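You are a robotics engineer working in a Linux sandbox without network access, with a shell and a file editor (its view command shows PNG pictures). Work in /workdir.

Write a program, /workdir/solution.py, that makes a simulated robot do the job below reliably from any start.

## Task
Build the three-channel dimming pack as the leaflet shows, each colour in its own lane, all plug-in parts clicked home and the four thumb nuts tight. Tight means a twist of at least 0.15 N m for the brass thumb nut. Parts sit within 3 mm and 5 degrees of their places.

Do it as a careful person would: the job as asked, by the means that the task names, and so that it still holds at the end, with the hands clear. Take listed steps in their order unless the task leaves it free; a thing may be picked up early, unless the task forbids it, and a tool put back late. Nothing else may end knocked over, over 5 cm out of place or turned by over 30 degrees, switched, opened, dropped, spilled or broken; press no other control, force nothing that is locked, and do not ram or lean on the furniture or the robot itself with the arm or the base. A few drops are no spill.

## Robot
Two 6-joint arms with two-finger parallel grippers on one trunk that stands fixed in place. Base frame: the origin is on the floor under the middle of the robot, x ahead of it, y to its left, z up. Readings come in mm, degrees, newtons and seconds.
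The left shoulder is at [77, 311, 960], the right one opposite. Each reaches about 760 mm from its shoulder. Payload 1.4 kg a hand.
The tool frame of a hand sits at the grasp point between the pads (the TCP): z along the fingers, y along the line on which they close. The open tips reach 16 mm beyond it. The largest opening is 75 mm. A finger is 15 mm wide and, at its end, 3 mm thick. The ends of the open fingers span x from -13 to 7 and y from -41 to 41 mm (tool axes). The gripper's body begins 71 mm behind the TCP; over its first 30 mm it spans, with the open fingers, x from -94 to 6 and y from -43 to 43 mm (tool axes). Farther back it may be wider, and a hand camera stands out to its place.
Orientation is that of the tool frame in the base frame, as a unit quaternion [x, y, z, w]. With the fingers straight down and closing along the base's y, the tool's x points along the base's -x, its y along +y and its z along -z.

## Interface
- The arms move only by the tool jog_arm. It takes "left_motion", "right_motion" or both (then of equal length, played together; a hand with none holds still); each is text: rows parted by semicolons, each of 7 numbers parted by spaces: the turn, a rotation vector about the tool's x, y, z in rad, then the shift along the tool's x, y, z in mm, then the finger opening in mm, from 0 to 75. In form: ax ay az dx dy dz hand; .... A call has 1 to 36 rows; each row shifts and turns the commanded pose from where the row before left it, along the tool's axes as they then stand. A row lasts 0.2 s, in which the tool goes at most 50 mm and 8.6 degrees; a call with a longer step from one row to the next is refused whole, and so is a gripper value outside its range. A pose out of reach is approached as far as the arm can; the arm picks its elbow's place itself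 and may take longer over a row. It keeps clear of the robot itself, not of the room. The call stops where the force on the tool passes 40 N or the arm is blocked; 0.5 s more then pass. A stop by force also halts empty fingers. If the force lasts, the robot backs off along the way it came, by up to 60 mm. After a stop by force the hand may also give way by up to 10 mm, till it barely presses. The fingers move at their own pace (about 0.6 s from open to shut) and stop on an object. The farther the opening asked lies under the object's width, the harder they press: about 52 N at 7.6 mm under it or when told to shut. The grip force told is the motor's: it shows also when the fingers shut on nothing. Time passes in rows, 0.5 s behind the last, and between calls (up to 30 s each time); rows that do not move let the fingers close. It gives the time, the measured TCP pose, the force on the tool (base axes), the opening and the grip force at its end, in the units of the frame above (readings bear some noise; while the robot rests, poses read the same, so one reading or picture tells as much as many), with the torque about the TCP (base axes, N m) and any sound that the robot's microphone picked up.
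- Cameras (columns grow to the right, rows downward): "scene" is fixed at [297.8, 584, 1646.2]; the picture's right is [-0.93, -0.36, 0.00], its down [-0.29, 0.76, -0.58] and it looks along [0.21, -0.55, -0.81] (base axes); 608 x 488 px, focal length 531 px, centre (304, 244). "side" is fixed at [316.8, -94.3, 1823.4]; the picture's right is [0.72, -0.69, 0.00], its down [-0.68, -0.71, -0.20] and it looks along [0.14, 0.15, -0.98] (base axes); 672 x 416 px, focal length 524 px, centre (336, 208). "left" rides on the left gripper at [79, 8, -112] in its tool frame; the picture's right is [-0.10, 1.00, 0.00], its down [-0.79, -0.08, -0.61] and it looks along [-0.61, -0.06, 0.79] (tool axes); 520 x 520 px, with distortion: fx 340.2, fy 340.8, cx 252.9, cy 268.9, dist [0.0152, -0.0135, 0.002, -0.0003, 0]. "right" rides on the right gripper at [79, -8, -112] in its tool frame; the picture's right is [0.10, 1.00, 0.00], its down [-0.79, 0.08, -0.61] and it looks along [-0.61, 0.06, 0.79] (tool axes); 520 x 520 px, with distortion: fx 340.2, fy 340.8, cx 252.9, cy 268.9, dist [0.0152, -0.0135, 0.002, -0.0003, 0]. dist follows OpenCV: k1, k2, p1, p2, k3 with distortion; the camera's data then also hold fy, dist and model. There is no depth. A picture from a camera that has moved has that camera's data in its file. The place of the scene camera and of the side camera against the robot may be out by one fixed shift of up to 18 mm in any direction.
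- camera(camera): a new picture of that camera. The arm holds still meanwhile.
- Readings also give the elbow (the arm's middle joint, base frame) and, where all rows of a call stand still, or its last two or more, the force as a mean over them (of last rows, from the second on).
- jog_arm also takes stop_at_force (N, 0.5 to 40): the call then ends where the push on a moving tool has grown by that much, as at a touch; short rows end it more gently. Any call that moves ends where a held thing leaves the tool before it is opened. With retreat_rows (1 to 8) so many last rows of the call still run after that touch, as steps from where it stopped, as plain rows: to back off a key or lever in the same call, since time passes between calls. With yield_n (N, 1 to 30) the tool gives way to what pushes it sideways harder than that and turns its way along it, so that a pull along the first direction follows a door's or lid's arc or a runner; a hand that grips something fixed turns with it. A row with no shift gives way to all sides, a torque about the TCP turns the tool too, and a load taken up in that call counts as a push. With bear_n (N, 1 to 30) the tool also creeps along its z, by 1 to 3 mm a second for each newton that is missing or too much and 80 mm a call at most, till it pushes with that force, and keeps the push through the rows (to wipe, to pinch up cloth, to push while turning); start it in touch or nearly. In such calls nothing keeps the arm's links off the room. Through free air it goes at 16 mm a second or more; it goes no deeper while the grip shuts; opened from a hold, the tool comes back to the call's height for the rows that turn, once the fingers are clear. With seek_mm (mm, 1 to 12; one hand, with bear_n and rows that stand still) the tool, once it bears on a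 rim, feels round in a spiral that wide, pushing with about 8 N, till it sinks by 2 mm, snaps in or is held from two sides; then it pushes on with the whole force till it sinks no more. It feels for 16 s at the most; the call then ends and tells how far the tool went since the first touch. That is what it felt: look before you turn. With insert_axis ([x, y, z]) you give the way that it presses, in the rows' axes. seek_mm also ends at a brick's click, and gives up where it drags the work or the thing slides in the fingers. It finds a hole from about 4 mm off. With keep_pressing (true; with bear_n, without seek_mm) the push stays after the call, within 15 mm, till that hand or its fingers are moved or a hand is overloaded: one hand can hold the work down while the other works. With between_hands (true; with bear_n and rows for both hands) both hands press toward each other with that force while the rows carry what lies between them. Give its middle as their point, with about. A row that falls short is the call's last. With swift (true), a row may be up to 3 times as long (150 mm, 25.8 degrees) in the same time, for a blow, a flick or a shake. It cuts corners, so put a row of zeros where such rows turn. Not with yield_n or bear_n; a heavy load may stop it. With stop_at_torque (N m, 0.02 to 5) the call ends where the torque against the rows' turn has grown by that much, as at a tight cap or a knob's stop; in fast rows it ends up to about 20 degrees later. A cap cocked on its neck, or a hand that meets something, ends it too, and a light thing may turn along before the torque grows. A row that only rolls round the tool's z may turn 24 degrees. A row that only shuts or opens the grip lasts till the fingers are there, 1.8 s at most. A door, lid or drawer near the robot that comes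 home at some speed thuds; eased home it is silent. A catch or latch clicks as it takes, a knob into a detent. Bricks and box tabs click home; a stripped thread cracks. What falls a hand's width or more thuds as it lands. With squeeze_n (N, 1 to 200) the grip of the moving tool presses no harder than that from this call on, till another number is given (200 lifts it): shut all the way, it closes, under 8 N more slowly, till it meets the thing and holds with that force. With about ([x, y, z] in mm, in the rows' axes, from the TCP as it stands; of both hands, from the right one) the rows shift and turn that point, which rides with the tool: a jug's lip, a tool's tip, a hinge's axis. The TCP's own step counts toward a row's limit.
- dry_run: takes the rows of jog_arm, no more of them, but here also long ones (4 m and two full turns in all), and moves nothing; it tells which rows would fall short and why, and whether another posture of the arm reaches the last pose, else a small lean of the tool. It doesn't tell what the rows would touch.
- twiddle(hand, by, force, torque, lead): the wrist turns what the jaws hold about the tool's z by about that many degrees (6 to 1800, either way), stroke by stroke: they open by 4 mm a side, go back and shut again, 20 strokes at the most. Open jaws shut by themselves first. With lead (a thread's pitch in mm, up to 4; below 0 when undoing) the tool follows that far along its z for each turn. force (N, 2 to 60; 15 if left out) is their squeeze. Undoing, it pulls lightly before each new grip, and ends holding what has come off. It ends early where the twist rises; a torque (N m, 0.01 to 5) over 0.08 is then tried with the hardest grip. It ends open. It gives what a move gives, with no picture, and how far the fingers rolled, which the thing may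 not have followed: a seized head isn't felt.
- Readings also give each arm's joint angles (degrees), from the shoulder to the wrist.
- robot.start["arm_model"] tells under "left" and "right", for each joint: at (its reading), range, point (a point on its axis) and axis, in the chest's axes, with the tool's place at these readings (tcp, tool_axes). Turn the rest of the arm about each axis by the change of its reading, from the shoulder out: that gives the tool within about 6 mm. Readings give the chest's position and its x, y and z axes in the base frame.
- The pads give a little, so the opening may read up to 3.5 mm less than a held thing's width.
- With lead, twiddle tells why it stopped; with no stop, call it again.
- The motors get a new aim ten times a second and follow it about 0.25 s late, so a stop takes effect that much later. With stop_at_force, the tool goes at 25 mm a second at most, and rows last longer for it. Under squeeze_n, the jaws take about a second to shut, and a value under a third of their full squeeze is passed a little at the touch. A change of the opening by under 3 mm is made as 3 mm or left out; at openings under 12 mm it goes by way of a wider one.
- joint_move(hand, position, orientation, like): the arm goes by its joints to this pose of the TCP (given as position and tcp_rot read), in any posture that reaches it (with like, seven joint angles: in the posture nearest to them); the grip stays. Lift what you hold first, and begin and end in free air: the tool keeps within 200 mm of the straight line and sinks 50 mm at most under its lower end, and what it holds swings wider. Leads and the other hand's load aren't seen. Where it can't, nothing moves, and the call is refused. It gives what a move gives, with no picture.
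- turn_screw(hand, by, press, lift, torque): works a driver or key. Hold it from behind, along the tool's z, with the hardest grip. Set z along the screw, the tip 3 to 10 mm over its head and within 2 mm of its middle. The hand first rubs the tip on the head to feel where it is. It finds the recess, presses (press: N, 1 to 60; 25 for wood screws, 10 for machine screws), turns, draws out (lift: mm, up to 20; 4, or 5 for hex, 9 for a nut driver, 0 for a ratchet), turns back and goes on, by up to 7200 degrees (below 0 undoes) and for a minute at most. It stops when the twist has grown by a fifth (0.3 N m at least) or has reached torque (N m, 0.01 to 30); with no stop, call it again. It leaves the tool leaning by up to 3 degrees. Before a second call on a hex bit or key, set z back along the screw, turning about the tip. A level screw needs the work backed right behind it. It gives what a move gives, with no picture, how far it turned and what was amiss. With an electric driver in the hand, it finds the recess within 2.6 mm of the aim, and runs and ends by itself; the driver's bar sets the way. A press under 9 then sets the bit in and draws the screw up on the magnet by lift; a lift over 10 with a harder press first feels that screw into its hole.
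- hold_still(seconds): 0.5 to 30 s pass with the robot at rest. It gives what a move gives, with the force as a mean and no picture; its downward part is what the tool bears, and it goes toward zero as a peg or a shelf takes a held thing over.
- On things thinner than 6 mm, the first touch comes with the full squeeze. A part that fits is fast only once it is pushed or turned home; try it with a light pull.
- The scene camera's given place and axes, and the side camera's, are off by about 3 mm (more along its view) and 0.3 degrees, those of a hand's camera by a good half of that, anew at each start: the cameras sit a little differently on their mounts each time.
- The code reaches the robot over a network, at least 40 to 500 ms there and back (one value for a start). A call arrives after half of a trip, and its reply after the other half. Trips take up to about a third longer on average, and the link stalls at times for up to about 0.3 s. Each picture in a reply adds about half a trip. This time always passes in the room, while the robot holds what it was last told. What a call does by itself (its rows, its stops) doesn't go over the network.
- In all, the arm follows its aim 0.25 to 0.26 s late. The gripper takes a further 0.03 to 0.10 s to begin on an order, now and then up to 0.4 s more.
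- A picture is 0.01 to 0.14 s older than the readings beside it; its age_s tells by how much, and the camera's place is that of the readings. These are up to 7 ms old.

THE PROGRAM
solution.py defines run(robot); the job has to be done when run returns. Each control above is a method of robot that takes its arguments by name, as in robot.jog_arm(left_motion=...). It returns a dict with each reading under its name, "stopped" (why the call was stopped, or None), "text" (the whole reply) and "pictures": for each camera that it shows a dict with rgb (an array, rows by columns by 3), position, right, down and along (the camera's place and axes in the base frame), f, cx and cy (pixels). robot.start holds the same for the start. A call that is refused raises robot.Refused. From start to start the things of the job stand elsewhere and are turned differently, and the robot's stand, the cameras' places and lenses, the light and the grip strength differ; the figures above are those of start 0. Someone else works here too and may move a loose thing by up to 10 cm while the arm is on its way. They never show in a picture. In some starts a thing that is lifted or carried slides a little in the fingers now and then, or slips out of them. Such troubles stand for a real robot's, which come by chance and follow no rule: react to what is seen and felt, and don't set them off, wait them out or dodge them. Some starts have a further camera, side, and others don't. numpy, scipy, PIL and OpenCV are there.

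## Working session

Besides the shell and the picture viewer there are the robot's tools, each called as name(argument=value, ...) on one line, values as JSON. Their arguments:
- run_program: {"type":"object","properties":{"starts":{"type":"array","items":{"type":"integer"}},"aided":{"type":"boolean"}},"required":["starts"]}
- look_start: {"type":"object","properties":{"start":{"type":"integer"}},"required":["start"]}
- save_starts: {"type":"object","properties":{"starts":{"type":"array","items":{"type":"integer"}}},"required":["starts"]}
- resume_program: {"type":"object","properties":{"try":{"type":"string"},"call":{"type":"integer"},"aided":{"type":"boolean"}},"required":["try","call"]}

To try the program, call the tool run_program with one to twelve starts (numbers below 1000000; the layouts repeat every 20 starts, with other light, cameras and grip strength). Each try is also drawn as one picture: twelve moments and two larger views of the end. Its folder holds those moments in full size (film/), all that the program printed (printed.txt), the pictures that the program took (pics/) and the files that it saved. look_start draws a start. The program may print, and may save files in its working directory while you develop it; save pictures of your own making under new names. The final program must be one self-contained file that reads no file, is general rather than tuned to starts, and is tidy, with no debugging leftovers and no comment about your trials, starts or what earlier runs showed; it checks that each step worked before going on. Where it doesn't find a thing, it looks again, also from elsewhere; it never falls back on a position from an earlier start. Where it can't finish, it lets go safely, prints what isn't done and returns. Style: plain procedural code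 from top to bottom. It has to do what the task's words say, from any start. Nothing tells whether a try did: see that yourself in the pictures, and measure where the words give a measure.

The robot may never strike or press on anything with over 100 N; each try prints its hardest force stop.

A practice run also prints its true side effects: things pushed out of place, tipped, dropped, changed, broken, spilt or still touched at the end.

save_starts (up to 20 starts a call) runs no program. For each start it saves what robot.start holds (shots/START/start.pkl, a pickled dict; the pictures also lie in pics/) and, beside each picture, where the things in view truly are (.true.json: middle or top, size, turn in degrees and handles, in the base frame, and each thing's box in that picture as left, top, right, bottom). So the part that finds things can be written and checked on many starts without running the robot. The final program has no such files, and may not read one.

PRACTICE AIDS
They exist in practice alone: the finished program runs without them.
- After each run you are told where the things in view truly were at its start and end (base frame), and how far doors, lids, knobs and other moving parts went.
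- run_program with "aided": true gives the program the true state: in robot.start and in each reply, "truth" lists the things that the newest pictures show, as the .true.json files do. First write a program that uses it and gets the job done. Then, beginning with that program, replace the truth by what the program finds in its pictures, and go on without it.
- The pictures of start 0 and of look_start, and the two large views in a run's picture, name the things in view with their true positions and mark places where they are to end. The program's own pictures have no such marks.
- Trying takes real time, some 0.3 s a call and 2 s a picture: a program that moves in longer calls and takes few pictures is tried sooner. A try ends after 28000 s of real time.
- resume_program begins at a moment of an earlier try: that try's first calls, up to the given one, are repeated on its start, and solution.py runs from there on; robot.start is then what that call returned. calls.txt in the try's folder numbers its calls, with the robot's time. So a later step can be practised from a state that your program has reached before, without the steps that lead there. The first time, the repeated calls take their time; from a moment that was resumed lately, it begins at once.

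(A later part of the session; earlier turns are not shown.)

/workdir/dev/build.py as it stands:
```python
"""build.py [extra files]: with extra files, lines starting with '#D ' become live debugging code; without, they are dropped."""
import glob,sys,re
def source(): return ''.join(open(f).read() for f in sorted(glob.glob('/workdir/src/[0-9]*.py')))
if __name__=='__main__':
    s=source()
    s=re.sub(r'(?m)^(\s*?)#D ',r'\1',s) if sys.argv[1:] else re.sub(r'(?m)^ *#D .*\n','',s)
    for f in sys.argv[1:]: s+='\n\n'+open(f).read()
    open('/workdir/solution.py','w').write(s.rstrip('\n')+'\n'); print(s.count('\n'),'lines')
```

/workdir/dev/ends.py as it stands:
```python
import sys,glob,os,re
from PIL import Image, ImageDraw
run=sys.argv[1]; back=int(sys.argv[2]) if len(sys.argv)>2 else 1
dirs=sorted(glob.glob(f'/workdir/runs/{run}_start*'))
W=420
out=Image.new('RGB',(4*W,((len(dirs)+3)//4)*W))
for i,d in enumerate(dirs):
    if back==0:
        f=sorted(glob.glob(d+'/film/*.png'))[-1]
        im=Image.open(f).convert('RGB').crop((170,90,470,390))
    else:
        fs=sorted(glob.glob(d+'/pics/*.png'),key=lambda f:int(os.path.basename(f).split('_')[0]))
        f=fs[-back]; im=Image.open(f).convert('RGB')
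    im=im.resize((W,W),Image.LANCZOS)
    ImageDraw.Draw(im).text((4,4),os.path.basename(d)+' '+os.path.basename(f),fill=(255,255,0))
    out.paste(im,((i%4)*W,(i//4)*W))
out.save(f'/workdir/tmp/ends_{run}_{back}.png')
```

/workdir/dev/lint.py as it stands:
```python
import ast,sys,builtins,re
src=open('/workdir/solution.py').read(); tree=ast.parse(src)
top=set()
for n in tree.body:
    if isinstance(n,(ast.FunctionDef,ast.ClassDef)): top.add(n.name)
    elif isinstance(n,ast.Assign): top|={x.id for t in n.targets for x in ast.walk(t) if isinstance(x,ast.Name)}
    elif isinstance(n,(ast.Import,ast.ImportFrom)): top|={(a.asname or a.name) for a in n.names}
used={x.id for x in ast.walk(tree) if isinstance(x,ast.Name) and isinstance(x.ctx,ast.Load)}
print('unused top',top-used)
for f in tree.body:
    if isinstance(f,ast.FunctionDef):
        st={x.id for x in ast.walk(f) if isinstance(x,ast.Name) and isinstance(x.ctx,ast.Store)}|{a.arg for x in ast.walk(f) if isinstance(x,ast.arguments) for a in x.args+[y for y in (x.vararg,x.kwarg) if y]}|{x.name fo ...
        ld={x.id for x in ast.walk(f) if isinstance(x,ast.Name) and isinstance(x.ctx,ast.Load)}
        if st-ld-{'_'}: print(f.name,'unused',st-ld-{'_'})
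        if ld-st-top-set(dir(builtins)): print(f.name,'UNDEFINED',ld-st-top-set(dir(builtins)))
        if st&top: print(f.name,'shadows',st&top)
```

```bash
cd /workdir && sed -n 835,900p runs/050_start222/log.txt | cut -c1-170; sed -n '/^def twist/,$p' src/86_nuts.py
```

```text
[2311 c1582 v420]   nut turns 5.42 [0.54 0.26 0.86]
[2315 c1583 v420]     end [-2.82  0.32 -0.55] [-0.02, -0.02, 0.09] 23.0
[2320 c1586 v420]     twist [-0.4, -0.04, 0.03] J6 44.0
[2322 c1587 v420]     end [-0.99  0.69 -1.03] [0.13, 0.02, 0.12] 23.0
[2327 c1590 v420]     twist [-0.43, -0.02, 0.11] J6 44.5
[2329 c1591 v420]     end [-2.59  2.17  0.51] [-0.01, -0.03, 0.14] 22.9
[2331 c1593 v421]     case match 0.90 n 256 [-0.04  0.04  2.04 -0.3   0.12 -0.12]
[2331 c1594 v422]     refit nut [0.25 0.26] match 0.54 n 62 col 1.00 [ 1.59  0.08 -1.47  0.17 -2.76 -0.05]
[2331 c1594 v422]   nut turns 6.14 [ 1.59  0.08 -1.47]
[2334 c1596 v422]     twist [-0.22, -0.01, 0.2] J6 45.5
[2335 c1597 v422]     twist [-0.14, 0.03, 0.2] J6 41.9
[2336 c1598 v422]     twist [-0.58, -0.07, 0.3] J6 38.8
[2337 c1599 v422]     twist [-0.46, -0.02, 0.31] J6 35.7
[2338 c1600 v422]     twist [-0.29, -0.02, 0.34] J6 33.1
[2340 c1601 v422]     twist [-0.24, -0.03, 0.38] J6 30.6
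[2341 c1602 v422]     twist [-1.18, -1.04, 0.3] J6 26.6
[2342 c1603 v422]     twist [-0.54, -0.49, 0.29] J6 23.0
[2343 c1604 v422]     twist [-0.73, -0.33, 0.26] J6 19.6
[2344 c1605 v422]     twist [-0.99, -0.65, 0.26] J6 16.1
[2346 c1606 v422]     twist [-0.18, 0.07, 0.23] J6 12.5
[2347 c1607 v422]     twist [-0.06, 0.04, 0.2] J6 8.8
[2348 c1608 v422]     twist [-0.74, -0.51, 0.13] J6 5.1
[2351 c1609 v422]     end [-4.87  1.07  3.43] [-0.05, -0.12, 0.2] 23.2
[2355 c1612 v422]     twist [-0.18, -0.13, 0.35] J6 46.3
[2356 c1613 v422]     twist [-0.33, -0.05, 0.31] J6 43.0
[2358 c1614 v422]     twist [-0.39, -0.18, 0.24] J6 39.0
[2359 c1615 v422]     twist [-0.41, 0.03, 0.13] J6 34.8
[2361 c1616 v422]     end [-4.17  1.2   1.06] [0.02, -0.12, 0.12] 23.2
[2365 c1619 v422]     twist [0.02, 0.01, 0.35] J6 47.0
[2366 c1620 v422]     twist [-0.03, 0.02, 0.21] J6 43.6
[2368 c1621 v422]     twist [-0.44, -0.06, 0.2] J6 39.7
[2369 c1622 v422]     twist [-0.38, 0.02, 0.15] J6 35.4
[2370 c1623 v422]     twist [-0.17, 0.0, 0.24] J6 32.1
[2371 c1624 v422]     twist [-0.19, -0.04, 0.3] J6 29.0
[2372 c1625 v422]     twist [-0.27, 0.07, 0.23] J6 25.0
[2374 c1626 v422]     twist [-0.3, -0.18, 0.54] J6 23.0
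[2378 c1629 v422] TROUBLE the left arm fell short of its goal
[2378 c1629 v422] CK 1629 trouble
[2380 c1631 v422]     anchor left [ 0.07 -0.24  0.52 -0.45 -0.05 -0.14]
[2387 c1636 v422]     anchor right [ 0.22 -0.09  0.35 -0.2   0.08 -0.28]
[2390 c1639 v423]     case match 0.74 n 569 [ 4.61 -1.21 -0.3   0.09 -0.11 -2.03]
[2390 c1639 v423] CK 1639 DONE fit_part nut yellow rss 276 cpu 91
[2394 c1641 v423]     anchor left [-0.02  0.03  0.01  0.13 -0.14  0.12]
[2404 c1648 v426]   examined yellow nut [-64.4 342.9  -1.9] tilt 0 score 0.93 lead 0.59 marks 1.95 sunk 1.81 3 views
[2404 c1648 v426] plan yellow nut [-64.4 342.9  -1.9] tilt 0 score 0.93 lead 0.59 marks 1.95 sunk 1.81 ('left', 24.0, '3.8', 't-8 y-121', 't-8 y-40', False)
[2406 c1649 v426]     anchor left [-0.03  0.1  -0.27  0.19  0.03  0.04]
[2412 c1652 v427]     refit nut [0.31 0.32] match 0.67 n 62 col 1.00 [ 1.17 -2.01 -1.2   0.64  0.01  0.35]
[2414 c1654 v427]     creep [-0.71  0.85  0.98  0.39 -0.2   0.18]
[2419 c1659 v427]     creep [ 0.06  0.52  0.04 -0.22 -0.26  0.1 ]
[2420 c1660 v427]     shut 22.7 for 24.0 57.7
[2422 c1662 v428]     refit nut [ 0.06  0.05  0.01 -0.01] match 0.60 n 42 col 1.00 [-1.22 -1.04 -3.42  0.19 -0.1  -0.  ]
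[2425 c1664 v429]     refit nut [-0.13 -0.13 -0.09 -0.02] match 0.59 n 44 col 1.00 [ 1.08 -0.9  -2.57  3.63  4.34 -0.02]
[2427 c1665 v429]     creep [-0.9   0.66  0.96  0.17  0.33 -0.07]
[2430 c1668 v429]     anchor left [ 0.13 -0.14  0.1  -0.   -0.05 -0.17]
[2439 c1675 v432]   examined yellow nut [-50.3 243.6  -1.4] tilt 0 score 0.96 lead 0.68 marks 1.95 sunk 0.79 3 views
[2439 c1675 v432] plan yellow nut [-50.3 243.6  -1.4] tilt 0 score 0.96 lead 0.68 marks 1.95 sunk 0.79 ('right', 24.0, '1.9', 't-0 y-32', 't-0 y-3', True)
[2444 c1677 v432]     anchor right [ 0.07  0.14 -0.16  0.01  0.15 -0.14]
[2449 c1680 v433]     refit nut [0.28 0.28] match 0.62 n 62 col 1.00 [ 2.65  1.58 -3.1   0.52  0.4   0.61]
[2450 c1681 v433]     creep [-0.71  0.29  0.48  0.36 -0.02 -0.23]
[2455 c1686 v433]     creep [-0.58 -0.39 -0.6  -0.43  0.08  0.16]
[2456 c1687 v433]     shut 22.7 for 24.0 57.5
[2457 c1689 v434]     refit nut [-0.05 -0.05 -0.15 -0.15] match 0.46 n 42 col 1.00 [ 0.57  0.08 -1.49  0.55  0.9  -0.  ]
[2462 c1692 v435]     refit nut [-0.01 -0.01 -0.03 -0.04] match 0.39 n 42 col 1.00 [-0.29 -0.14  0.18 -0.36  0.33 -0.  ]
[2462 c1692 v435]     case match 0.81 n 230 [ 0.69 -0.22  0.21  0.17 -0.07 -0.22]
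[2462 c1692 v435]     line_up miss [-0.84 -1.18 -1.28 -0.05  0.14  0.03] off [ 0.38  1.2  14.97 -0.48  0.27  0.19]
[2465 c1694 v436]     refit nut [ 0.01  0.01 -0.03 -0.01] match 0.45 n 39 col 1.00 [-0.38 -0.18  0.24 -0.19  0.17  0.  ]
```

```bash
cd /workdir && cat src/86_nuts.py
```

```text
# ---------------------------------------------------------------------------------------------------- the thumb nuts

THREAD, FREE_TURNS, MOST_TURNS, PINCH_OVER_NUT, NUT_OPENING = 6.1, 5.8, 13., 3., 36.
YAW_STEP, STROKE_STEPS, SHORT_STEPS = 5 * DEG, 30, 12
RUNNING, TIGHT = .14, .35


def turned_round(pose, point, angles):
    """The pose, turned about the vertical through a point."""
    return frame(point, about(2, angles)) @ frame(-point) @ pose


def longest_stroke(hand, pose, point):
    """Tool poses through the best clockwise stroke that the arm can make by turning a pose round a point."""
    poses = turned_round(pose, point, -np.arange(72 + STROKE_STEPS) * YAW_STEP)
    able = np.minimum(joint_slack(hand, poses), joint_slack(hand, raised(poses, APPROACH))) > 4
    crooks = np.minimum(arm_joints(hand, poses)[:, 2], 0)
    runs = [(j - i + 4 * crooks[i:j].min(), i, j)
            for i in range(72) for j in range(i + 7, i + STROKE_STEPS + 2) if able[i:j].all()]
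    _, first, last = max(runs, default=(0, 0, 0))
    return poses[first:last]


def nut_stroke(hand, point):
    """The stroke round a nut on its stud. Far from the shoulder a leaning tool gets farther round."""
    grasps = frame(point + PINCH_OVER_NUT * UP, tool_turn(0., np.array([0, 7, 14, 21]) * DEG)) @ frame(-PINCH)
    return max((longest_stroke(hand, grasp, point) for grasp in grasps), key=len)


def sweep(hand, poses, gap, load=0., **options):
    """Sets the fingers, then takes the tool briskly through poses, bearing down by a load."""
    joints = readings_for(hand, poses)
    drag = FRICTION * np.clip(np.gradient(joints, axis=0) / (.1 * DEG), -1, 1)
    aims = joints + state[hand]['droop'] + drag + deflection(hand, -load * UP, poses[0, :3, 3])
    rows = np.vstack([state[hand]['aim'], paced(hand, np.vstack([state[hand]['aim'], aims]), 1.7)])
    return play(hand, rows, [gap] * len(rows), swift=True, **options)


def holds(hand):
    """Pulls lightly at what the fingers grip, and tells from the rise and the resistance whether it stays down."""
    start = tool_pose(hand)
    aim = readings_for(hand, raised(start, 11.)) + state[hand]['droop']
    play(hand, [*paced(hand, [state[hand]['aim'], aim], .3), aim])
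    give = (tool_pose(hand) - start)[2, 3] + reading(hand, 'wrist_force')[2] / 4
    #D log('  PULL',step_between(start,tool_pose(hand))/U6,reading(hand,'wrist_force'),reading(hand,'finger_gap'))
    relax(hand)
    return give < 2


def start_nut(plan):
    """Sets the held nut on its stud and gives it its first turn."""
    hand = plan['hand']
    nut = state[hand]['held']
    stroke = longest_stroke(hand, plan['seat'] @ inverse(nut['grip']), plan['seat'][:3, 3])
    if not len(stroke):
        raise Trouble('the nut cannot be turned with this grip')
    seat, angles = inverse(state['case']) @ stroke[0] @ nut['grip'], -np.arange(len(stroke)) * YAW_STEP
    seen, bias = line_up(hand, seat, THREAD + 4.5)
    for aim in [np.zeros(3)] * 4 + [*circle(1.3, 0, count=7)[[0, 3, 6, 2, 5, 1, 4]]]:
        goal = frame(aim) @ raised(seen, THREAD + 4.5) @ inverse(nut['grip'])
        if not state[hand]['anchored']:
            travel(hand, raised(goal, RUN_UP))
        come_down(hand, goal, bias, 10.)
        rock(hand, seen[:3, 3], 3.)
        seen, off = sight_seat(hand, seat)
        #D log('  NUT LANDED',off/U6,'stroke',len(stroke),'aim',aim[:2])
        off[:3] += gauge_grip(hand, off[2] - THREAD - .3)
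        bias[:2] -= .6 * np.clip(off[:2] - aim[:2], -3, 3)
        #D log('    gauged',off[:3])
        if np.linalg.norm(off[:2]) > 2 + np.linalg.norm(aim):
            continue
        poses = turned_round(tool_pose(hand), (tool_pose(hand) @ nut['grip'])[:3, 3], angles)
        sweep(hand, poses, 0., 3.)
        if holds(hand):
            del state[hand]['held'], nut['grip']
            nut.update(pose=state['case'] @ seat, fitted=True, hand=hand, turns=-angles[-1] / (2 * math.pi))
            state['parts'].append(nut)
            return set_gap(hand, NUT_OPENING)
        sweep(hand, raised(poses[::-1], 12.), 0.)
    raise Trouble('the nut could not be set on its stud')


def tighten(hand, point):
    """Twists a nut with the full grip, little by little. Tells whether it has become tight.

    The torque read includes about 0.1 N m of the wrist's own friction, and is noisy.
    """
    arm, torques = state[hand], [0., 0.]
    set_gap(hand, 0., squeeze_n=FULL_GRIP)
    while len(torques) < 20 and np.mean(torques[-3:]) < TIGHT:
        ahead = readings_for(hand, turned_round(tool_pose(hand), point, -1.5 * DEG))
        drag = FRICTION * np.sign(ahead - read_joints(hand))
        aim = ahead + arm['droop'] + drag + deflection(hand, -3 * UP, point, -1400 * TIGHT * UP)
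        play(hand, [(arm['aim'] + aim) / 2, aim, aim])
        #D log('    twist',reading(hand,'torque'),'J6 %.1f'%(read_joints(hand)[5]/DEG))
        torques.append(reading(hand, 'torque')[2])
        if torques[-1] < RUNNING:
            return False
    relax(hand)
    return np.mean(torques[-3:]) >= TIGHT


def run_down(nut, seat):
    """Turns a started nut down stroke by stroke, and then tight.

    Long strokes with a light grip do the free turns. Near the seat each stroke is short and follows a try to tighten.
    """
    hand, seen, bias = nut['hand'], state['case'] @ seat, np.zeros(3)
    stroke = frame(-seen[:3, 3]) @ nut_stroke(hand, seen[:3, 3])
    steps = len(stroke) - 1
    if steps < 1:
        raise Trouble('the nut is out of reach')
    for count in itertools.takewhile(lambda _: nut['turns'] < MOST_TURNS, itertools.count()):
        poses = frame(seen[:3, 3] + max(THREAD - 3 - nut['turns'], 0) * UP) @ stroke
        away = step_between(tool_pose(hand), poses[steps])
        if not state[hand]['anchored'] or np.linalg.norm(away[:3]) > 15 or np.linalg.norm(away[3:]) > 15 * DEG:
            take_turn(hand)
            travel(hand, poses[steps], NUT_OPENING)
        if not sweep(hand, frame(bias) @ poses[steps::-1], NUT_OPENING):
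            raise Trouble('the hand could not turn round the nut')
        bias = np.clip(bias + .5 * step_between(tool_pose(hand), poses[0])[:3], -5, 5)
        if count % 3 == 0:
            seen = see_case(look(hand)) @ seat
            #D v=look(hand); q=refit(v,nut,raised(seen,max(THREAD-nut['turns'],0)),spread((.7,.7,2),1)); log('  nut turns %.2f'%nut['turns'],q is not None and step_between(seen,q)[:3])
        left = round((FREE_TURNS - nut['turns']) * 2 * math.pi / YAW_STEP)
        if left < 6 and tighten(hand, seen[:3, 3]):
            nut['tight'] = True
            set_gap(hand, NUT_OPENING)
            return rise(hand)
        steps = min(max(left, SHORT_STEPS), len(stroke) - 1)
        if not sweep(hand, poses[:steps + 1], 0., 2., squeeze_n=LIGHT_GRIP):
            set_gap(hand, NUT_OPENING)
            nut['turns'] = max(nut['turns'], FREE_TURNS)
        elif reading(hand, 'finger_gap') < KINDS['nut']['size'][0] / 2:
            break
        #D log('    end',step_between(tool_pose(hand),poses[steps])[:3],reading(hand,'torque'),reading(hand,'finger_gap'))
        nut['turns'] += steps * YAW_STEP / (2 * math.pi)
    forget(nut)
    raise Trouble('the nut did not get tight')
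```

```bash
cd /workdir && python3 dev/build.py && python3 dev/lint.py; grep -n '.\{121,\}' solution.py; grep -n "#D\|log(" solution.py | head; python3 -m py_compile solution.py && cp solution.py tmp/solution_051.py && rm -rf tmp/src_051 && cp -r src tmp/src_051
```

```text
2349 lines
unused top {'run'}
597:        best = np.argmax(worth * np.log(total + .15).sum(1) - .5 * ((steps - home) @ firmness * (steps - home)).sum(1))
742:    cost = np.abs(turns) * (.3 + math.sin(abs(slant))) + np.abs(slants - slant) + np.log(ranges / distance)
936:        warm, cool = np.log(red / green), np.log(blue / green)
1042:            plain = np.median(np.log(sample(view['image'], project(view, carry(pose, around))) + 8), 0)
1043:            near = np.log(sample(view['image'], project(view, carry(pose, mark + circle(.8, 0, count=6)))) + 8)
1055:            shades = np.log(sample(view['image'], project(view, face))[seen].sum(-1) + 20)
```

run_program(starts=[232,233,234,235,236,237,238,239,260,241,242,243])

```text
start 232: the program ran to its end; ended at 2528 s after 1510 calls; force stops 3, the hardest at 51 N; side effects: none; picture: runs/051_start232/film.png
truly, at the start (base frame, mm): black face plate middle [476.0, -353.0, 778.0], turned -90.0 degrees; white outlet module middle [457.0, 275.0, 767.0], turned 46.0 degrees; white outlet module middle [325.0, -7.0, 767.0], turned -98.0 degrees; white outlet module middle [509.0, 83.0, 767.0], turned -90.0 degrees; yellow fuse middle [348.0, 257.0, 757.0], turned 81.0 degrees; yellow fuse middle [444.0, 153.0, 762.0], turned -90.0 degrees; yellow fuse middle [444.0, 69.0, 757.0], turned -22.0 degrees; red dimmer module middle [364.0, 65.0, 766.0], turned -32.0 degrees; green dimmer module middle [306.0, -233.0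, 766.0], turned -71.0 degrees; blue dimmer module middle [305.0, 268.0, 766.0], turned 90.0 degrees; brass thumb nut middle [279.0, -37.0, 757.0], turned -163.0 degrees; brass thumb nut middle [317.0, 57.0, 757.0], turned -48.0 degrees; brass thumb nut middle [255.0, 193.0, 757.0], turned 4.0 degrees; brass thumb nut middle [235.0, 87.0, 751.0], turned -104.0 degrees; red lamp lens middle [326.0, -361.0, 758.0], turned -110.0 degrees; green lamp lens middle [312.0, -310.0, 758.0], turned 61.0 degrees
truly, at the end (base frame, mm): black face plate middle [448.0, -90.0, 802.0], turned -90.0 degrees; white outlet module middle [484.0, -152.0, 777.0], turned 90.0 degrees; white outlet module middle [485.0, -28.0, 777.0], turned -90.0 degrees; white outlet module middle [484.0, -90.0, 777.0], turned -90.0 degrees; yellow fuse middle [448.0, -152.0, 771.0], turned 90.0 degrees; yellow fuse middle [448.0, -90.0, 771.0], turned -90.0 degrees; yellow fuse middle [449.0, -28.0, 771.0], turned 90.0 degrees; red dimmer module middle [413.0, -28.0, 783.0], turned -91.0 degrees; green dimmer module middle [412.0, -90.0, 783.0], turned 90.0 degrees; blue dimmer module middle [412.0, -152.0, 783.0], turned 89.0 degrees; brass thumb nut middle [500.0, -193.0, 796.0], turned -57.0 degrees; brass thumb nut middle [501.0, 13.0, 796.0], turned -47.0 degrees; brass thumb nut middle [394.0, -193.0, 796.0], turned -19.0 degrees; brass thumb nut middle [395.0, 13.0, 796.0], turned -144.0 degrees; red lamp lens middle [449.0, -28.0, 797.0], turned -12.0 degrees; green lamp lens middle [449.0, -90.0, 797.0], turned -2.0 degrees
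Setback: the dimmer did not go home
The pack is built.

start 233: the program ran to its end; ended at 2256 s after 1283 calls; force stops 0; side effects: none; picture: runs/051_start233/film.png
truly, at the start (base frame, mm): black face plate middle [426.0, -403.0, 778.0], turned -90.0 degrees; white outlet module middle [459.0, 173.0, 767.0], turned -90.0 degrees; white outlet module middle [459.0, 103.0, 767.0], turned -90.0 degrees; white outlet module middle [459.0, 33.0, 767.0], turned -90.0 degrees; yellow fuse middle [355.0, 227.0, 757.0], turned 40.0 degrees; yellow fuse middle [383.0, 140.0, 757.0], turned -10.0 degrees; yellow fuse middle [411.0, 55.0, 757.0], turned 158.0 degrees; red dimmer module middle [317.0, 127.0, 766.0], turned -148.0 degrees; green dimmer module middle [245.0, -95.0, 766.0], turned 173.0 degrees; blue dimmer module middle [235.0, 223.0, 766.0], turned 164.0 degrees; brass thumb nut middle [225.0, -147.0, 757.0], turned 123.0 degrees; brass thumb nut middle [277.0, -15.0, 757.0], turned -13.0 degrees; brass thumb nut middle [216.0, 63.0, 757.0], turned 56.0 degrees; brass thumb nut middle [199.0, 114.0, 757.0], turned 140.0 degrees; red lamp lens middle [277.0, -414.0, 758.0], turned 116.0 degrees; green lamp lens middle [315.0, -377.0, 758.0], turned 141.0 degrees
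truly, at the end (base frame, mm): black face plate middle [398.0, -140.0, 802.0], turned -90.0 degrees; white outlet module middle [435.0, -202.0, 777.0], turned 90.0 degrees; white outlet module middle [435.0, -140.0, 777.0], turned -90.0 degrees; white outlet module middle [435.0, -78.0, 777.0], turned -90.0 degrees; yellow fuse middle [399.0, -202.0, 771.0], turned 90.0 degrees; yellow fuse middle [399.0, -78.0, 771.0], turned 90.0 degrees; red dimmer module middle [363.0, -78.0, 783.0], turned -90.0 degrees; blue dimmer module middle [363.0, -202.0, 783.0], turned 89.0 degrees; brass thumb nut middle [451.0, -243.0, 796.0], turned 151.0 degrees; brass thumb nut middle [451.0, -37.0, 796.0], turned 25.0 degrees; brass thumb nut middle [345.0, -37.0, 796.0], turned 126.0 degrees; brass thumb nut middle [345.0, -243.0, 796.0], turned 165.0 degrees; red lamp lens middle [399.0, -78.0, 797.0], turned -171.0 degrees; green lamp lens middle [399.0, -140.0, 797.0], turned -161.0 degrees; blue lamp lens middle [399.0, -202.0, 797.0], turned 105.0 degrees; red knob middle [363.0, -78.0, 802.0], turned 0.0 degrees
The pack is built.

start 234: the program ran to its end; ended at 2644 s after 1470 calls; force stops 1, the hardest at 40 N; side effects: none; picture: runs/051_start234/film.png
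truly, at the start (base frame, mm): black face plate middle [476.0, -353.0, 778.0], turned -90.0 degrees; white outlet module middle [470.0, 262.0, 767.0], turned 73.0 degrees; white outlet module middle [509.0, 153.0, 767.0], turned -90.0 degrees; white outlet module middle [512.0, 73.0, 767.0], turned 108.0 degrees; yellow fuse middle [314.0, 237.0, 757.0], turned -96.0 degrees; yellow fuse middle [328.0, -24.0, 757.0], turned 175.0 degrees; yellow fuse middle [355.0, -227.0, 757.0], turned -75.0 degrees; red dimmer module middle [395.0, 107.0, 766.0], turned -80.0 degrees; green dimmer module middle [296.0, -81.0, 766.0], turned 125.0 degrees; blue dimmer module middle [408.0, 232.0, 766.0], turned 109.0 degrees; brass thumb nut middle [284.0, 296.0, 752.0], turned 179.0 degrees; brass thumb nut middle [304.0, 25.0, 757.0], turned 113.0 degrees; brass thumb nut middle [253.0, 35.0, 757.0], turned -54.0 degrees; brass thumb nut middle [317.0, 80.0, 757.0], turned -113.0 degrees; red lamp lens middle [365.0, -463.0, 758.0], turned 121.0 degrees; green lamp lens middle [296.0, -443.0, 758.0], turned -4.0 degrees
truly, at the end (base frame, mm): black face plate middle [450.0, -91.0, 802.0], turned -90.0 degrees; white outlet module middle [487.0, -152.0, 777.0], turned 90.0 degrees; white outlet module middle [486.0, -90.0, 777.0], turned -90.0 degrees; white outlet module middle [487.0, -28.0, 777.0], turned 89.0 degrees; yellow fuse middle [451.0, -152.0, 771.0], turned -90.0 degrees; yellow fuse middle [451.0, -28.0, 771.0], turned -90.0 degrees; yellow fuse middle [451.0, -90.0, 771.0], turned 90.0 degrees; red dimmer module middle [415.0, -29.0, 783.0], turned 90.0 degrees; green dimmer module middle [415.0, -91.0, 783.0], turned -90.0 degrees; blue dimmer module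 middle [415.0, -153.0, 783.0], turned -90.0 degrees; brass thumb nut middle [397.0, -194.0, 796.0], turned 14.0 degrees; brass thumb nut middle [503.0, 13.0, 796.0], turned -151.0 degrees; brass thumb nut middle [397.0, 12.0, 796.0], turned -32.0 degrees; brass thumb nut middle [503.0, -193.0, 796.0], turned -137.0 degrees; red lamp lens middle [450.0, -29.0, 797.0], turned -106.0 degrees; green lamp lens middle [451.0, -91.0, 797.0], turned 102.0 degrees
The pack is built.

start 235: the program ran to its end; ended at 2312 s after 1542 calls; force stops 0; side effects: none; picture: runs/051_start235/film.png
truly, at the start (base frame, mm): black face plate middle [526.0, -253.0, 778.0], turned -90.0 degrees; white outlet module middle [559.0, 323.0, 767.0], turned -90.0 degrees; white outlet module middle [559.0, 253.0, 767.0], turned -90.0 degrees; white outlet module middle [372.0, 6.0, 767.0], turned 1.0 degrees; yellow fuse middle [463.0, 372.0, 757.0], turned 43.0 degrees; yellow fuse middle [494.0, 253.0, 762.0], turned -90.0 degrees; yellow fuse middle [478.0, 169.0, 757.0], turned 5.0 degrees; red dimmer module middle [346.0, 82.0, 766.0], turned 176.0 degrees; green dimmer module middle [379.0, -144.0, 766.0], turned 79.0 degrees; blue dimmer module middle [335.0, 378.0, 766.0], turned 126.0 degrees; brass thumb nut middle [414.0, 335.0, 757.0], turned -58.0 degrees; brass thumb nut middle [307.0, 171.0, 757.0], turned 115.0 degrees; brass thumb nut middle [375.0, 223.0, 757.0], turned -33.0 degrees; brass thumb nut middle [388.0, 147.0, 757.0], turned 64.0 degrees; red lamp lens middle [352.0, -278.0, 758.0], turned 134.0 degrees; green lamp lens middle [371.0, -323.0, 758.0], turned -70.0 degrees
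truly, at the end (base frame, mm): black face plate middle [495.0, 9.0, 802.0], turned -91.0 degrees; white outlet module middle [530.0, -55.0, 777.0], turned -92.0 degrees; white outlet module middle [532.0, 7.0, 777.0], turned -91.0 degrees; white outlet module middle [533.0, 69.0, 777.0], turned 89.0 degrees; yellow fuse middle [494.0, -54.0, 771.0], turned 89.0 degrees; yellow fuse middle [495.0, 8.0, 771.0], turned 89.0 degrees; yellow fuse middle [497.0, 70.0, 771.0], turned 89.0 degrees; red dimmer module middle [461.0, 71.0, 783.0], turned -91.0 degrees; blue dimmer module middle [458.0, -53.0, 783.0], turned -92.0 degrees; brass thumb nut middle [439.0, -94.0, 796.0], turned -47.0 degrees; brass thumb nut middle [545.0, -96.0, 796.0], turned 168.0 degrees; brass thumb nut middle [444.0, 112.0, 796.0], turned -7.0 degrees; brass thumb nut middle [550.0, 110.0, 796.0], turned 107.0 degrees; red lamp lens middle [498.0, 71.0, 797.0], turned -71.0 degrees; green lamp lens middle [496.0, 9.0, 797.0], turned -55.0 degrees; blue lamp lens middle [495.0, -53.0, 797.0], turned 161.0 degrees
Setback: the left arm was stopped: stopped in row 4 (left hand): the held thing left the tool; the commanded pose is now the measured one
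Setback: the left arm was stopped: stopped in row 4 (left hand): the held thing left the tool; the commanded pose is now the measured one
The pack is built.

start 236: the program ran to its end; ended at 2463 s after 1400 calls; force stops 1, the hardest at 40 N; side effects: none; picture: runs/051_start236/film.png
truly, at the start (base frame, mm): black face plate middle [576.0, -253.0, 778.0], turned -90.0 degrees; white outlet module middle [706.0, 351.0, 754.0], turned 92.0 degrees; white outlet module middle [420.0, 32.0, 767.0], turned -87.0 degrees; white outlet module middle [559.0, 163.0, 767.0], turned 51.0 degrees; yellow fuse middle [329.0, 321.0, 751.0], turned 171.0 degrees; yellow fuse middle [411.0, 95.0, 757.0], turned 4.0 degrees; yellow fuse middle [573.0, 277.0, 757.0], turned 86.0 degrees; red dimmer module middle [474.0, 253.0, 774.0], turned -90.0 degrees; green dimmer module middle [532.0, 275.0, 766.0], turned -83.0 degrees; blue dimmer module middle [457.0, 399.0, 762.0], turned 53.0 degrees; brass thumb nut middle [541.0, 326.0, 757.0], turned -101.0 degrees; brass thumb nut middle [350.0, 244.0, 757.0], turned -167.0 degrees; brass thumb nut middle [416.0, 195.0, 757.0], turned -152.0 degrees; brass thumb nut middle [399.0, 137.0, 757.0], turned -90.0 degrees; red lamp lens middle [388.0, -284.0, 758.0], turned 160.0 degrees; green lamp lens middle [398.0, -324.0, 758.0], turned -123.0 degrees
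truly, at the end (base frame, mm): black face plate middle [552.0, 15.0, 802.0], turned -89.0 degrees; white outlet module middle [589.0, -47.0, 776.0], turned 90.0 degrees; white outlet module middle [588.0, 77.0, 777.0], turned -90.0 degrees; white outlet module middle [589.0, 15.0, 776.0], turned -89.0 degrees; yellow fuse middle [553.0, -47.0, 771.0], turned 91.0 degrees; yellow fuse middle [552.0, 77.0, 771.0], turned 90.0 degrees; yellow fuse middle [553.0, 15.0, 771.0], turned 91.0 degrees; red dimmer module middle [516.0, 77.0, 783.0], turned -90.0 degrees; green dimmer module middle [517.0, 15.0, 783.0], turned -90.0 degrees; blue dimmer module middle [517.0, -47.0, 783.0], turned 90.0 degrees; brass thumb nut middle [500.0, -88.0, 796.0], turned -32.0 degrees; brass thumb nut middle [498.0, 118.0, 796.0], turned -164.0 degrees; brass thumb nut middle [606.0, -88.0, 796.0], turned -41.0 degrees; brass thumb nut middle [604.0, 118.0, 796.0], turned 7.0 degrees; red lamp lens middle [553.0, 77.0, 797.0], turned -75.0 degrees; green lamp lens middle [553.0, 15.0, 797.0], turned -113.0 degrees
The pack is built.

start 237: the program ran to its end; ended at 2354 s after 1484 calls; force stops 0; side effects: none; picture: runs/051_start237/film.png
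truly, at the start (base frame, mm): black face plate middle [476.0, -203.0, 778.0], turned -90.0 degrees; white outlet module middle [509.0, 373.0, 767.0], turned -90.0 degrees; white outlet module middle [509.0, 303.0, 767.0], turned -90.0 degrees; white outlet module middle [509.0, 233.0, 767.0], turned -90.0 degrees; yellow fuse middle [347.0, 370.0, 757.0], turned 124.0 degrees; yellow fuse middle [474.0, 237.0, 757.0], turned 79.0 degrees; yellow fuse middle [423.0, 228.0, 757.0], turned 41.0 degrees; red dimmer module middle [394.0, 302.0, 766.0], turned 153.0 degrees; green dimmer module middle [374.0, 233.0, 774.0], turned -90.0 degrees; blue dimmer module middle [247.0, 148.0, 766.0], turned -112.0 degrees; brass thumb nut middle [454.0, 393.0, 757.0], turned -68.0 degrees; brass thumb nut middle [261.0, 308.0, 757.0], turned 163.0 degrees; brass thumb nut middle [331.0, 251.0, 757.0], turned 93.0 degrees; brass thumb nut middle [277.0, 228.0, 757.0], turned -64.0 degrees; red lamp lens middle [334.0, -187.0, 758.0], turned -90.0 degrees; green lamp lens middle [318.0, -320.0, 758.0], turned -144.0 degrees
truly, at the end (base frame, mm): black face plate middle [450.0, 60.0, 802.0], turned -90.0 degrees; white outlet module middle [487.0, -2.0, 776.0], turned -90.0 degrees; white outlet module middle [487.0, 60.0, 776.0], turned -90.0 degrees; white outlet module middle [487.0, 123.0, 777.0], turned -90.0 degrees; yellow fuse middle [451.0, -1.0, 771.0], turned -90.0 degrees; yellow fuse middle [451.0, 61.0, 771.0], turned -90.0 degrees; yellow fuse middle [451.0, 123.0, 771.0], turned 90.0 degrees; red dimmer module middle [415.0, 123.0, 783.0], turned -90.0 degrees; green dimmer module middle [415.0, 61.0, 783.0], turned -90.0 degrees; blue dimmer module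 middle [414.0, -1.0, 783.0], turned -91.0 degrees; brass thumb nut middle [396.0, -42.0, 796.0], turned -13.0 degrees; brass thumb nut middle [397.0, 164.0, 796.0], turned -128.0 degrees; brass thumb nut middle [503.0, 163.0, 796.0], turned 124.0 degrees; brass thumb nut middle [502.0, -43.0, 796.0], turned -157.0 degrees; red lamp lens middle [451.0, 122.0, 797.0], turned -135.0 degrees; green lamp lens middle [451.0, 60.0, 797.0], turned 105.0 degrees
The pack is built.

start 238: the program ran to its end; ended at 2262 s after 1517 calls; force stops 0; side effects: none; picture: runs/051_start238/film.png
truly, at the start (base frame, mm): black face plate middle [526.0, -303.0, 778.0], turned -90.0 degrees; white outlet module middle [582.0, 120.0, 767.0], turned -1.0 degrees; white outlet module middle [559.0, 203.0, 767.0], turned -90.0 degrees; white outlet module middle [521.0, 121.0, 767.0], turned -41.0 degrees; yellow fuse middle [465.0, 283.0, 757.0], turned 140.0 degrees; yellow fuse middle [476.0, 232.0, 757.0], turned -49.0 degrees; yellow fuse middle [329.0, 17.0, 757.0], turned 10.0 degrees; red dimmer module middle [376.0, -7.0, 766.0], turned 177.0 degrees; green dimmer module middle [441.0, 181.0, 766.0], turned -170.0 degrees; blue dimmer module middle [363.0, 327.0, 766.0], turned 164.0 degrees; brass thumb nut middle [423.0, 320.0, 757.0], turned 164.0 degrees; brass thumb nut middle [366.0, 192.0, 757.0], turned -1.0 degrees; brass thumb nut middle [356.0, 110.0, 757.0], turned -98.0 degrees; brass thumb nut middle [335.0, 61.0, 757.0], turned 97.0 degrees; red lamp lens middle [422.0, -321.0, 758.0], turned -104.0 degrees; green lamp lens middle [370.0, -408.0, 758.0], turned 157.0 degrees
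truly, at the end (base frame, mm): black face plate middle [495.0, -41.0, 802.0], turned -90.0 degrees; white outlet module middle [532.0, -40.0, 777.0], turned -90.0 degrees; white outlet module middle [532.0, -102.0, 777.0], turned 90.0 degrees; white outlet module middle [532.0, 22.0, 776.0], turned -91.0 degrees; yellow fuse middle [496.0, -102.0, 771.0], turned 90.0 degrees; yellow fuse middle [496.0, -40.0, 771.0], turned -90.0 degrees; red dimmer module middle [460.0, 22.0, 783.0], turned 90.0 degrees; green dimmer module middle [460.0, -40.0, 783.0], turned 90.0 degrees; blue dimmer module middle [460.0, -102.0, 783.0], turned 89.0 degrees; brass thumb nut middle [442.0, -143.0, 796.0], turned 145.0 degrees; brass thumb nut middle [443.0, 63.0, 796.0], turned 30.0 degrees; brass thumb nut middle [548.0, -143.0, 796.0], turned -172.0 degrees; brass thumb nut middle [549.0, 63.0, 796.0], turned 111.0 degrees; red lamp lens middle [496.0, 21.0, 797.0], turned -17.0 degrees; green lamp lens middle [496.0, -41.0, 797.0], turned -141.0 degrees; blue lamp lens middle [496.0, -103.0, 797.0], turned 162.0 degrees
Setback: the outlet is no longer there
The pack is built.

start 239: the program ran to its end; ended at 2229 s after 1327 calls; force stops 0; side effects: none; picture: runs/051_start239/film.png
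truly, at the start (base frame, mm): black face plate middle [426.0, -253.0, 778.0], turned -90.0 degrees; white outlet module middle [459.0, 323.0, 767.0], turned -90.0 degrees; white outlet module middle [459.0, 253.0, 767.0], turned -90.0 degrees; white outlet module middle [425.0, 181.0, 767.0], turned -23.0 degrees; yellow fuse middle [227.0, 399.0, 751.0], turned 36.0 degrees; yellow fuse middle [241.0, 18.0, 757.0], turned -76.0 degrees; yellow fuse middle [254.0, 82.0, 757.0], turned 118.0 degrees; red dimmer module middle [363.0, 159.0, 766.0], turned -95.0 degrees; green dimmer module middle [392.0, 250.0, 766.0], turned -180.0 degrees; blue dimmer module middle [355.0, 347.0, 766.0], turned 116.0 degrees; brass thumb nut middle [184.0, 331.0, 749.0], turned -65.0 degrees; brass thumb nut middle [222.0, 130.0, 757.0], turned -124.0 degrees; brass thumb nut middle [292.0, 232.0, 757.0], turned -161.0 degrees; brass thumb nut middle [204.0, 204.0, 757.0], turned -115.0 degrees; red lamp lens middle [247.0, -218.0, 758.0], turned -28.0 degrees; green lamp lens middle [316.0, -356.0, 758.0], turned 50.0 degrees
truly, at the end (base frame, mm): black face plate middle [401.0, 10.0, 802.0], turned -90.0 degrees; white outlet module middle [437.0, -53.0, 777.0], turned -90.0 degrees; white outlet module middle [437.0, 9.0, 777.0], turned -90.0 degrees; white outlet module middle [437.0, 71.0, 777.0], turned 90.0 degrees; yellow fuse middle [401.0, -53.0, 771.0], turned 90.0 degrees; yellow fuse middle [401.0, 9.0, 771.0], turned 90.0 degrees; yellow fuse middle [401.0, 71.0, 771.0], turned -90.0 degrees; red dimmer module middle [365.0, 71.0, 783.0], turned 90.0 degrees; green dimmer module middle [365.0, 9.0, 783.0], turned -90.0 degrees; blue dimmer module middle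 [365.0, -53.0, 783.0], turned -90.0 degrees; brass thumb nut middle [347.0, -94.0, 796.0], turned 2.0 degrees; brass thumb nut middle [453.0, -94.0, 796.0], turned -84.0 degrees; brass thumb nut middle [452.0, 112.0, 796.0], turned -53.0 degrees; brass thumb nut middle [346.0, 112.0, 796.0], turned -128.0 degrees; red lamp lens middle [401.0, 72.0, 797.0], turned -36.0 degrees; green lamp lens middle [402.0, 10.0, 797.0], turned 106.0 degrees
The pack is built.

start 260: the program ran to its end; ended at 2552 s after 1510 calls; force stops 1, the hardest at 40 N; side effects: none; picture: runs/051_start260/film.png
truly, at the start (base frame, mm): black face plate middle [626.0, -253.0, 778.0], turned -90.0 degrees; white outlet module middle [659.0, 323.0, 767.0], turned -90.0 degrees; white outlet module middle [659.0, 253.0, 767.0], turned -90.0 degrees; white outlet module middle [659.0, 183.0, 767.0], turned -90.0 degrees; yellow fuse middle [438.0, 337.0, 757.0], turned -103.0 degrees; yellow fuse middle [575.0, 227.0, 757.0], turned -4.0 degrees; yellow fuse middle [558.0, 192.0, 757.0], turned -33.0 degrees; red dimmer module middle [524.0, 253.0, 774.0], turned -90.0 degrees; green dimmer module middle [477.0, 67.0, 766.0], turned -111.0 degrees; blue dimmer module middle [577.0, 336.0, 766.0], turned 30.0 degrees; brass thumb nut middle [465.0, 394.0, 752.0], turned 0.0 degrees; brass thumb nut middle [396.0, 158.0, 757.0], turned 123.0 degrees; brass thumb nut middle [484.0, 193.0, 757.0], turned -63.0 degrees; brass thumb nut middle [382.0, 202.0, 746.0], turned -27.0 degrees; red lamp lens middle [494.0, -311.0, 758.0], turned 68.0 degrees; green lamp lens middle [426.0, -346.0, 758.0], turned -166.0 degrees
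truly, at the end (base frame, mm): black face plate middle [595.0, 13.0, 802.0], turned -89.0 degrees; white outlet module middle [633.0, -49.0, 777.0], turned -89.0 degrees; white outlet module middle [632.0, 13.0, 777.0], turned -89.0 degrees; white outlet module middle [631.0, 75.0, 777.0], turned -89.0 degrees; yellow fuse middle [597.0, -49.0, 771.0], turned -89.0 degrees; yellow fuse middle [596.0, 13.0, 771.0], turned 91.0 degrees; yellow fuse middle [595.0, 75.0, 771.0], turned 91.0 degrees; red dimmer module middle [559.0, 74.0, 783.0], turned -89.0 degrees; green dimmer module middle [560.0, 12.0, 783.0], turned -89.0 degrees; blue dimmer module middle [561.0, -50.0, 783.0], turned 91.0 degrees; brass thumb nut middle [544.0, -91.0, 796.0], turned 1.0 degrees; brass thumb nut middle [650.0, -89.0, 796.0], turned 143.0 degrees; brass thumb nut middle [647.0, 117.0, 796.0], turned -28.0 degrees; brass thumb nut middle [541.0, 115.0, 796.0], turned -28.0 degrees; red lamp lens middle [595.0, 75.0, 797.0], turned -69.0 degrees; green lamp lens middle [596.0, 13.0, 797.0], turned 128.0 degrees
Setback: the dimmer is no longer there
The pack is built.

start 241: the program ran to its end; ended at 1503 s after 1071 calls; force stops 0; side effects: pack module blue on the floor; picture: runs/051_start241/film.png
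truly, at the start (base frame, mm): black face plate middle [476.0, -253.0, 778.0], turned -90.0 degrees; white outlet module middle [509.0, 323.0, 767.0], turned -90.0 degrees; white outlet module middle [509.0, 253.0, 767.0], turned -90.0 degrees; white outlet module middle [330.0, 84.0, 767.0], turned 33.0 degrees; yellow fuse middle [317.0, 319.0, 757.0], turned 121.0 degrees; yellow fuse middle [328.0, 38.0, 757.0], turned 0.0 degrees; yellow fuse middle [443.0, 158.0, 757.0], turned -139.0 degrees; red dimmer module middle [510.0, 173.0, 766.0], turned 117.0 degrees; green dimmer module middle [401.0, 197.0, 766.0], turned 107.0 degrees; blue dimmer module middle [219.0, 326.0, 760.0], turned -162.0 degrees; brass thumb nut middle [436.0, 397.0, 752.0], turned -1.0 degrees; brass thumb nut middle [231.0, 173.0, 746.0], turned -158.0 degrees; brass thumb nut middle [214.0, 234.0, 746.0], turned -50.0 degrees; brass thumb nut middle [304.0, 187.0, 757.0], turned 67.0 degrees; red lamp lens middle [359.0, -228.0, 758.0], turned -153.0 degrees; green lamp lens middle [383.0, -364.0, 758.0], turned 31.0 degrees
truly, at the end (base frame, mm): black face plate middle [476.0, -253.0, 778.0], turned -90.0 degrees; white outlet module middle [436.0, -52.0, 777.0], turned -89.0 degrees; white outlet module middle [435.0, 10.0, 777.0], turned -89.0 degrees; white outlet module middle [434.0, 72.0, 777.0], turned -89.0 degrees; yellow fuse middle [399.0, -53.0, 771.0], turned 91.0 degrees; yellow fuse middle [398.0, 71.0, 771.0], turned 91.0 degrees; yellow fuse middle [399.0, 9.0, 771.0], turned -89.0 degrees; red dimmer module middle [362.0, 71.0, 783.0], turned -89.0 degrees; green dimmer module middle [363.0, 9.0, 783.0], turned 91.0 degrees; blue dimmer module middle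 [-99.0, 1008.0, 15.0], turned -161.0 degrees; brass thumb nut middle [436.0, 397.0, 752.0], turned -1.0 degrees; brass thumb nut middle [231.0, 173.0, 746.0], turned -158.0 degrees; brass thumb nut middle [214.0, 234.0, 746.0], turned -50.0 degrees; brass thumb nut middle [304.0, 187.0, 757.0], turned 67.0 degrees; red lamp lens middle [359.0, -228.0, 758.0], turned -153.0 degrees; green lamp lens middle [383.0, -364.0, 758.0], turned 31.0 degrees
Setback: the dimmer has slipped
Setback: no blue dimmer was found
Setback: no blue dimmer was found
Setback: no blue dimmer was found
Setback: no blue dimmer was found
Setback: no blue dimmer was found
Setback: no blue dimmer was found
Not done: blue dimmer, black plate, yellow nut, yellow nut, yellow nut, yellow nut, red lens, green lens, blue lens, red knob, green knob, blue knob

start 242: the program ran to its end; ended at 2858 s after 1610 calls; force stops 0; side effects: none; picture: runs/051_start242/film.png
truly, at the start (base frame, mm): black face plate middle [576.0, -403.0, 778.0], turned -90.0 degrees; white outlet module middle [571.0, 175.0, 767.0], turned 96.0 degrees; white outlet module middle [618.0, 33.0, 767.0], turned 131.0 degrees; white outlet module middle [551.0, 35.0, 767.0], turned 139.0 degrees; yellow fuse middle [533.0, 157.0, 757.0], turned 87.0 degrees; yellow fuse middle [424.0, -70.0, 757.0], turned -180.0 degrees; yellow fuse middle [488.0, 4.0, 757.0], turned 86.0 degrees; red dimmer module middle [477.0, 53.0, 766.0], turned -106.0 degrees; green dimmer module middle [394.0, -119.0, 766.0], turned -179.0 degrees; blue dimmer module middle [433.0, 245.0, 761.0], turned 104.0 degrees; brass thumb nut middle [373.0, 198.0, 757.0], turned -172.0 degrees; brass thumb nut middle [388.0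, 146.0, 757.0], turned -54.0 degrees; brass thumb nut middle [366.0, 23.0, 757.0], turned -46.0 degrees; brass thumb nut middle [334.0, 125.0, 749.0], turned -172.0 degrees; red lamp lens middle [419.0, -415.0, 758.0], turned 126.0 degrees; green lamp lens middle [378.0, -463.0, 758.0], turned 93.0 degrees
truly, at the end (base frame, mm): black face plate middle [551.0, -142.0, 802.0], turned -89.0 degrees; white outlet module middle [589.0, -203.0, 776.0], turned 91.0 degrees; white outlet module middle [588.0, -141.0, 776.0], turned 91.0 degrees; white outlet module middle [586.0, -79.0, 777.0], turned 91.0 degrees; yellow fuse middle [553.0, -204.0, 771.0], turned -89.0 degrees; yellow fuse middle [551.0, -80.0, 771.0], turned -89.0 degrees; yellow fuse middle [552.0, -142.0, 771.0], turned -89.0 degrees; red dimmer module middle [514.0, -81.0, 783.0], turned -89.0 degrees; green dimmer module middle [516.0, -143.0, 783.0], turned 91.0 degrees; blue dimmer module middle [517.0, -205.0, 783.0], turned 91.0 degrees; brass thumb nut middle [500.0, -246.0, 796.0], turned 150.0 degrees; brass thumb nut middle [496.0, -40.0, 796.0], turned -34.0 degrees; brass thumb nut middle [602.0, -38.0, 796.0], turned -133.0 degrees; brass thumb nut middle [606.0, -244.0, 796.0], turned 77.0 degrees; red lamp lens middle [550.0, -80.0, 797.0], turned -144.0 degrees; green lamp lens middle [552.0, -142.0, 797.0], turned 177.0 degrees
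Setback: the fingers missed the dimmer
The pack is built.

start 243: the program ran to its end; ended at 2573 s after 1600 calls; force stops 2, the hardest at 40 N; side effects: none; picture: runs/051_start243/film.png
truly, at the start (base frame, mm): black face plate middle [576.0, -353.0, 778.0], turned -90.0 degrees; white outlet module middle [569.0, 231.0, 767.0], turned -160.0 degrees; white outlet module middle [480.0, 186.0, 767.0], turned -167.0 degrees; white outlet module middle [593.0, 74.0, 767.0], turned -170.0 degrees; yellow fuse middle [397.0, 223.0, 757.0], turned 36.0 degrees; yellow fuse middle [560.0, 127.0, 757.0], turned -76.0 degrees; yellow fuse middle [562.0, 185.0, 757.0], turned -108.0 degrees; red dimmer module middle [495.0, 103.0, 766.0], turned -60.0 degrees; green dimmer module middle [424.0, -48.0, 766.0], turned -40.0 degrees; blue dimmer module middle [307.0, 286.0, 763.0], turned 56.0 degrees; brass thumb nut middle [457.0, 245.0, 757.0], turned 176.0 degrees; brass thumb nut middle [347.0, 86.0, 757.0], turned 119.0 degrees; brass thumb nut middle [451.0, 11.0, 757.0], turned 40.0 degrees; brass thumb nut middle [330.0, 3.0, 746.0], turned -178.0 degrees; red lamp lens middle [375.0, -379.0, 758.0], turned -163.0 degrees; green lamp lens middle [420.0, -444.0, 758.0], turned 52.0 degrees
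truly, at the end (base frame, mm): black face plate middle [548.0, -93.0, 802.0], turned -90.0 degrees; white outlet module middle [585.0, -154.0, 777.0], turned -90.0 degrees; white outlet module middle [585.0, -92.0, 777.0], turned 90.0 degrees; white outlet module middle [585.0, -30.0, 777.0], turned -90.0 degrees; yellow fuse middle [549.0, -92.0, 771.0], turned 90.0 degrees; yellow fuse middle [549.0, -30.0, 771.0], turned -90.0 degrees; yellow fuse middle [549.0, -154.0, 772.0], turned 89.0 degrees; red dimmer module middle [513.0, -30.0, 783.0], turned -90.0 degrees; green dimmer module middle [513.0, -92.0, 783.0], turned -90.0 degrees; blue dimmer module middle [513.0, -154.0, 783.0], turned 90.0 degrees; brass thumb nut middle [495.0, -195.0, 796.0], turned 99.0 degrees; brass thumb nut middle [495.0, 11.0, 796.0], turned 94.0 degrees; brass thumb nut middle [601.0, 11.0, 796.0], turned 107.0 degrees; brass thumb nut middle [601.0, -195.0, 796.0], turned 131.0 degrees; red lamp lens middle [550.0, -31.0, 797.0], turned -50.0 degrees; green lamp lens middle [549.0, -93.0, 797.0], turned 12.0 degrees
Setback: the outlet is no longer there
The pack is built.
```

```bash
cd /workdir && python3 dev/ends.py 051 0 && python3 dev/ends.py 051 1; ls runs/051_start241 | head; ls runs/051_start241/pics | wc -l; wc -l runs/051_start241/calls.txt; head -c 600 runs/051_start241/calls.txt; echo; grep -n "thud\|left the tool\|heard" runs/051_start241/calls.txt | head -20
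```

```text
calls.txt
film
film.png
pics
printed.txt
solution.py
688
1071 runs/051_start241/calls.txt
1 0.8 s joint_move
2 3.0 s jog_arm
3 3.9 s joint_move
4 6.3 s jog_arm
5 6.5 s camera
6 7.6 s jog_arm
7 8.4 s joint_move
8 11.3 s jog_arm
9 11.4 s camera
10 13.1 s jog_arm
11 13.2 s camera
12 15.8 s jog_arm
13 15.9 s camera
14 19.1 s jog_arm
15 19.2 s camera
16 22.8 s jog_arm
17 22.9 s camera
18 24.8 s jog_arm
19 25.0 s camera
20 27.1 s jog_arm
21 27.2 s camera
22 30.8 s jog_arm
23 30.9 s camera
24 34.1 s jog_arm
25 34.2 s camera
26 36.7 s jog_arm
27 36.8 s camera
28 38.6 s jog_arm
29 38.7 s camera
30 42.2 s jog_arm
31 43.2 s jog_arm
32 44.1 s joint_move
33 47.0 s jog_arm
34 47.1 s camera
35 48
```

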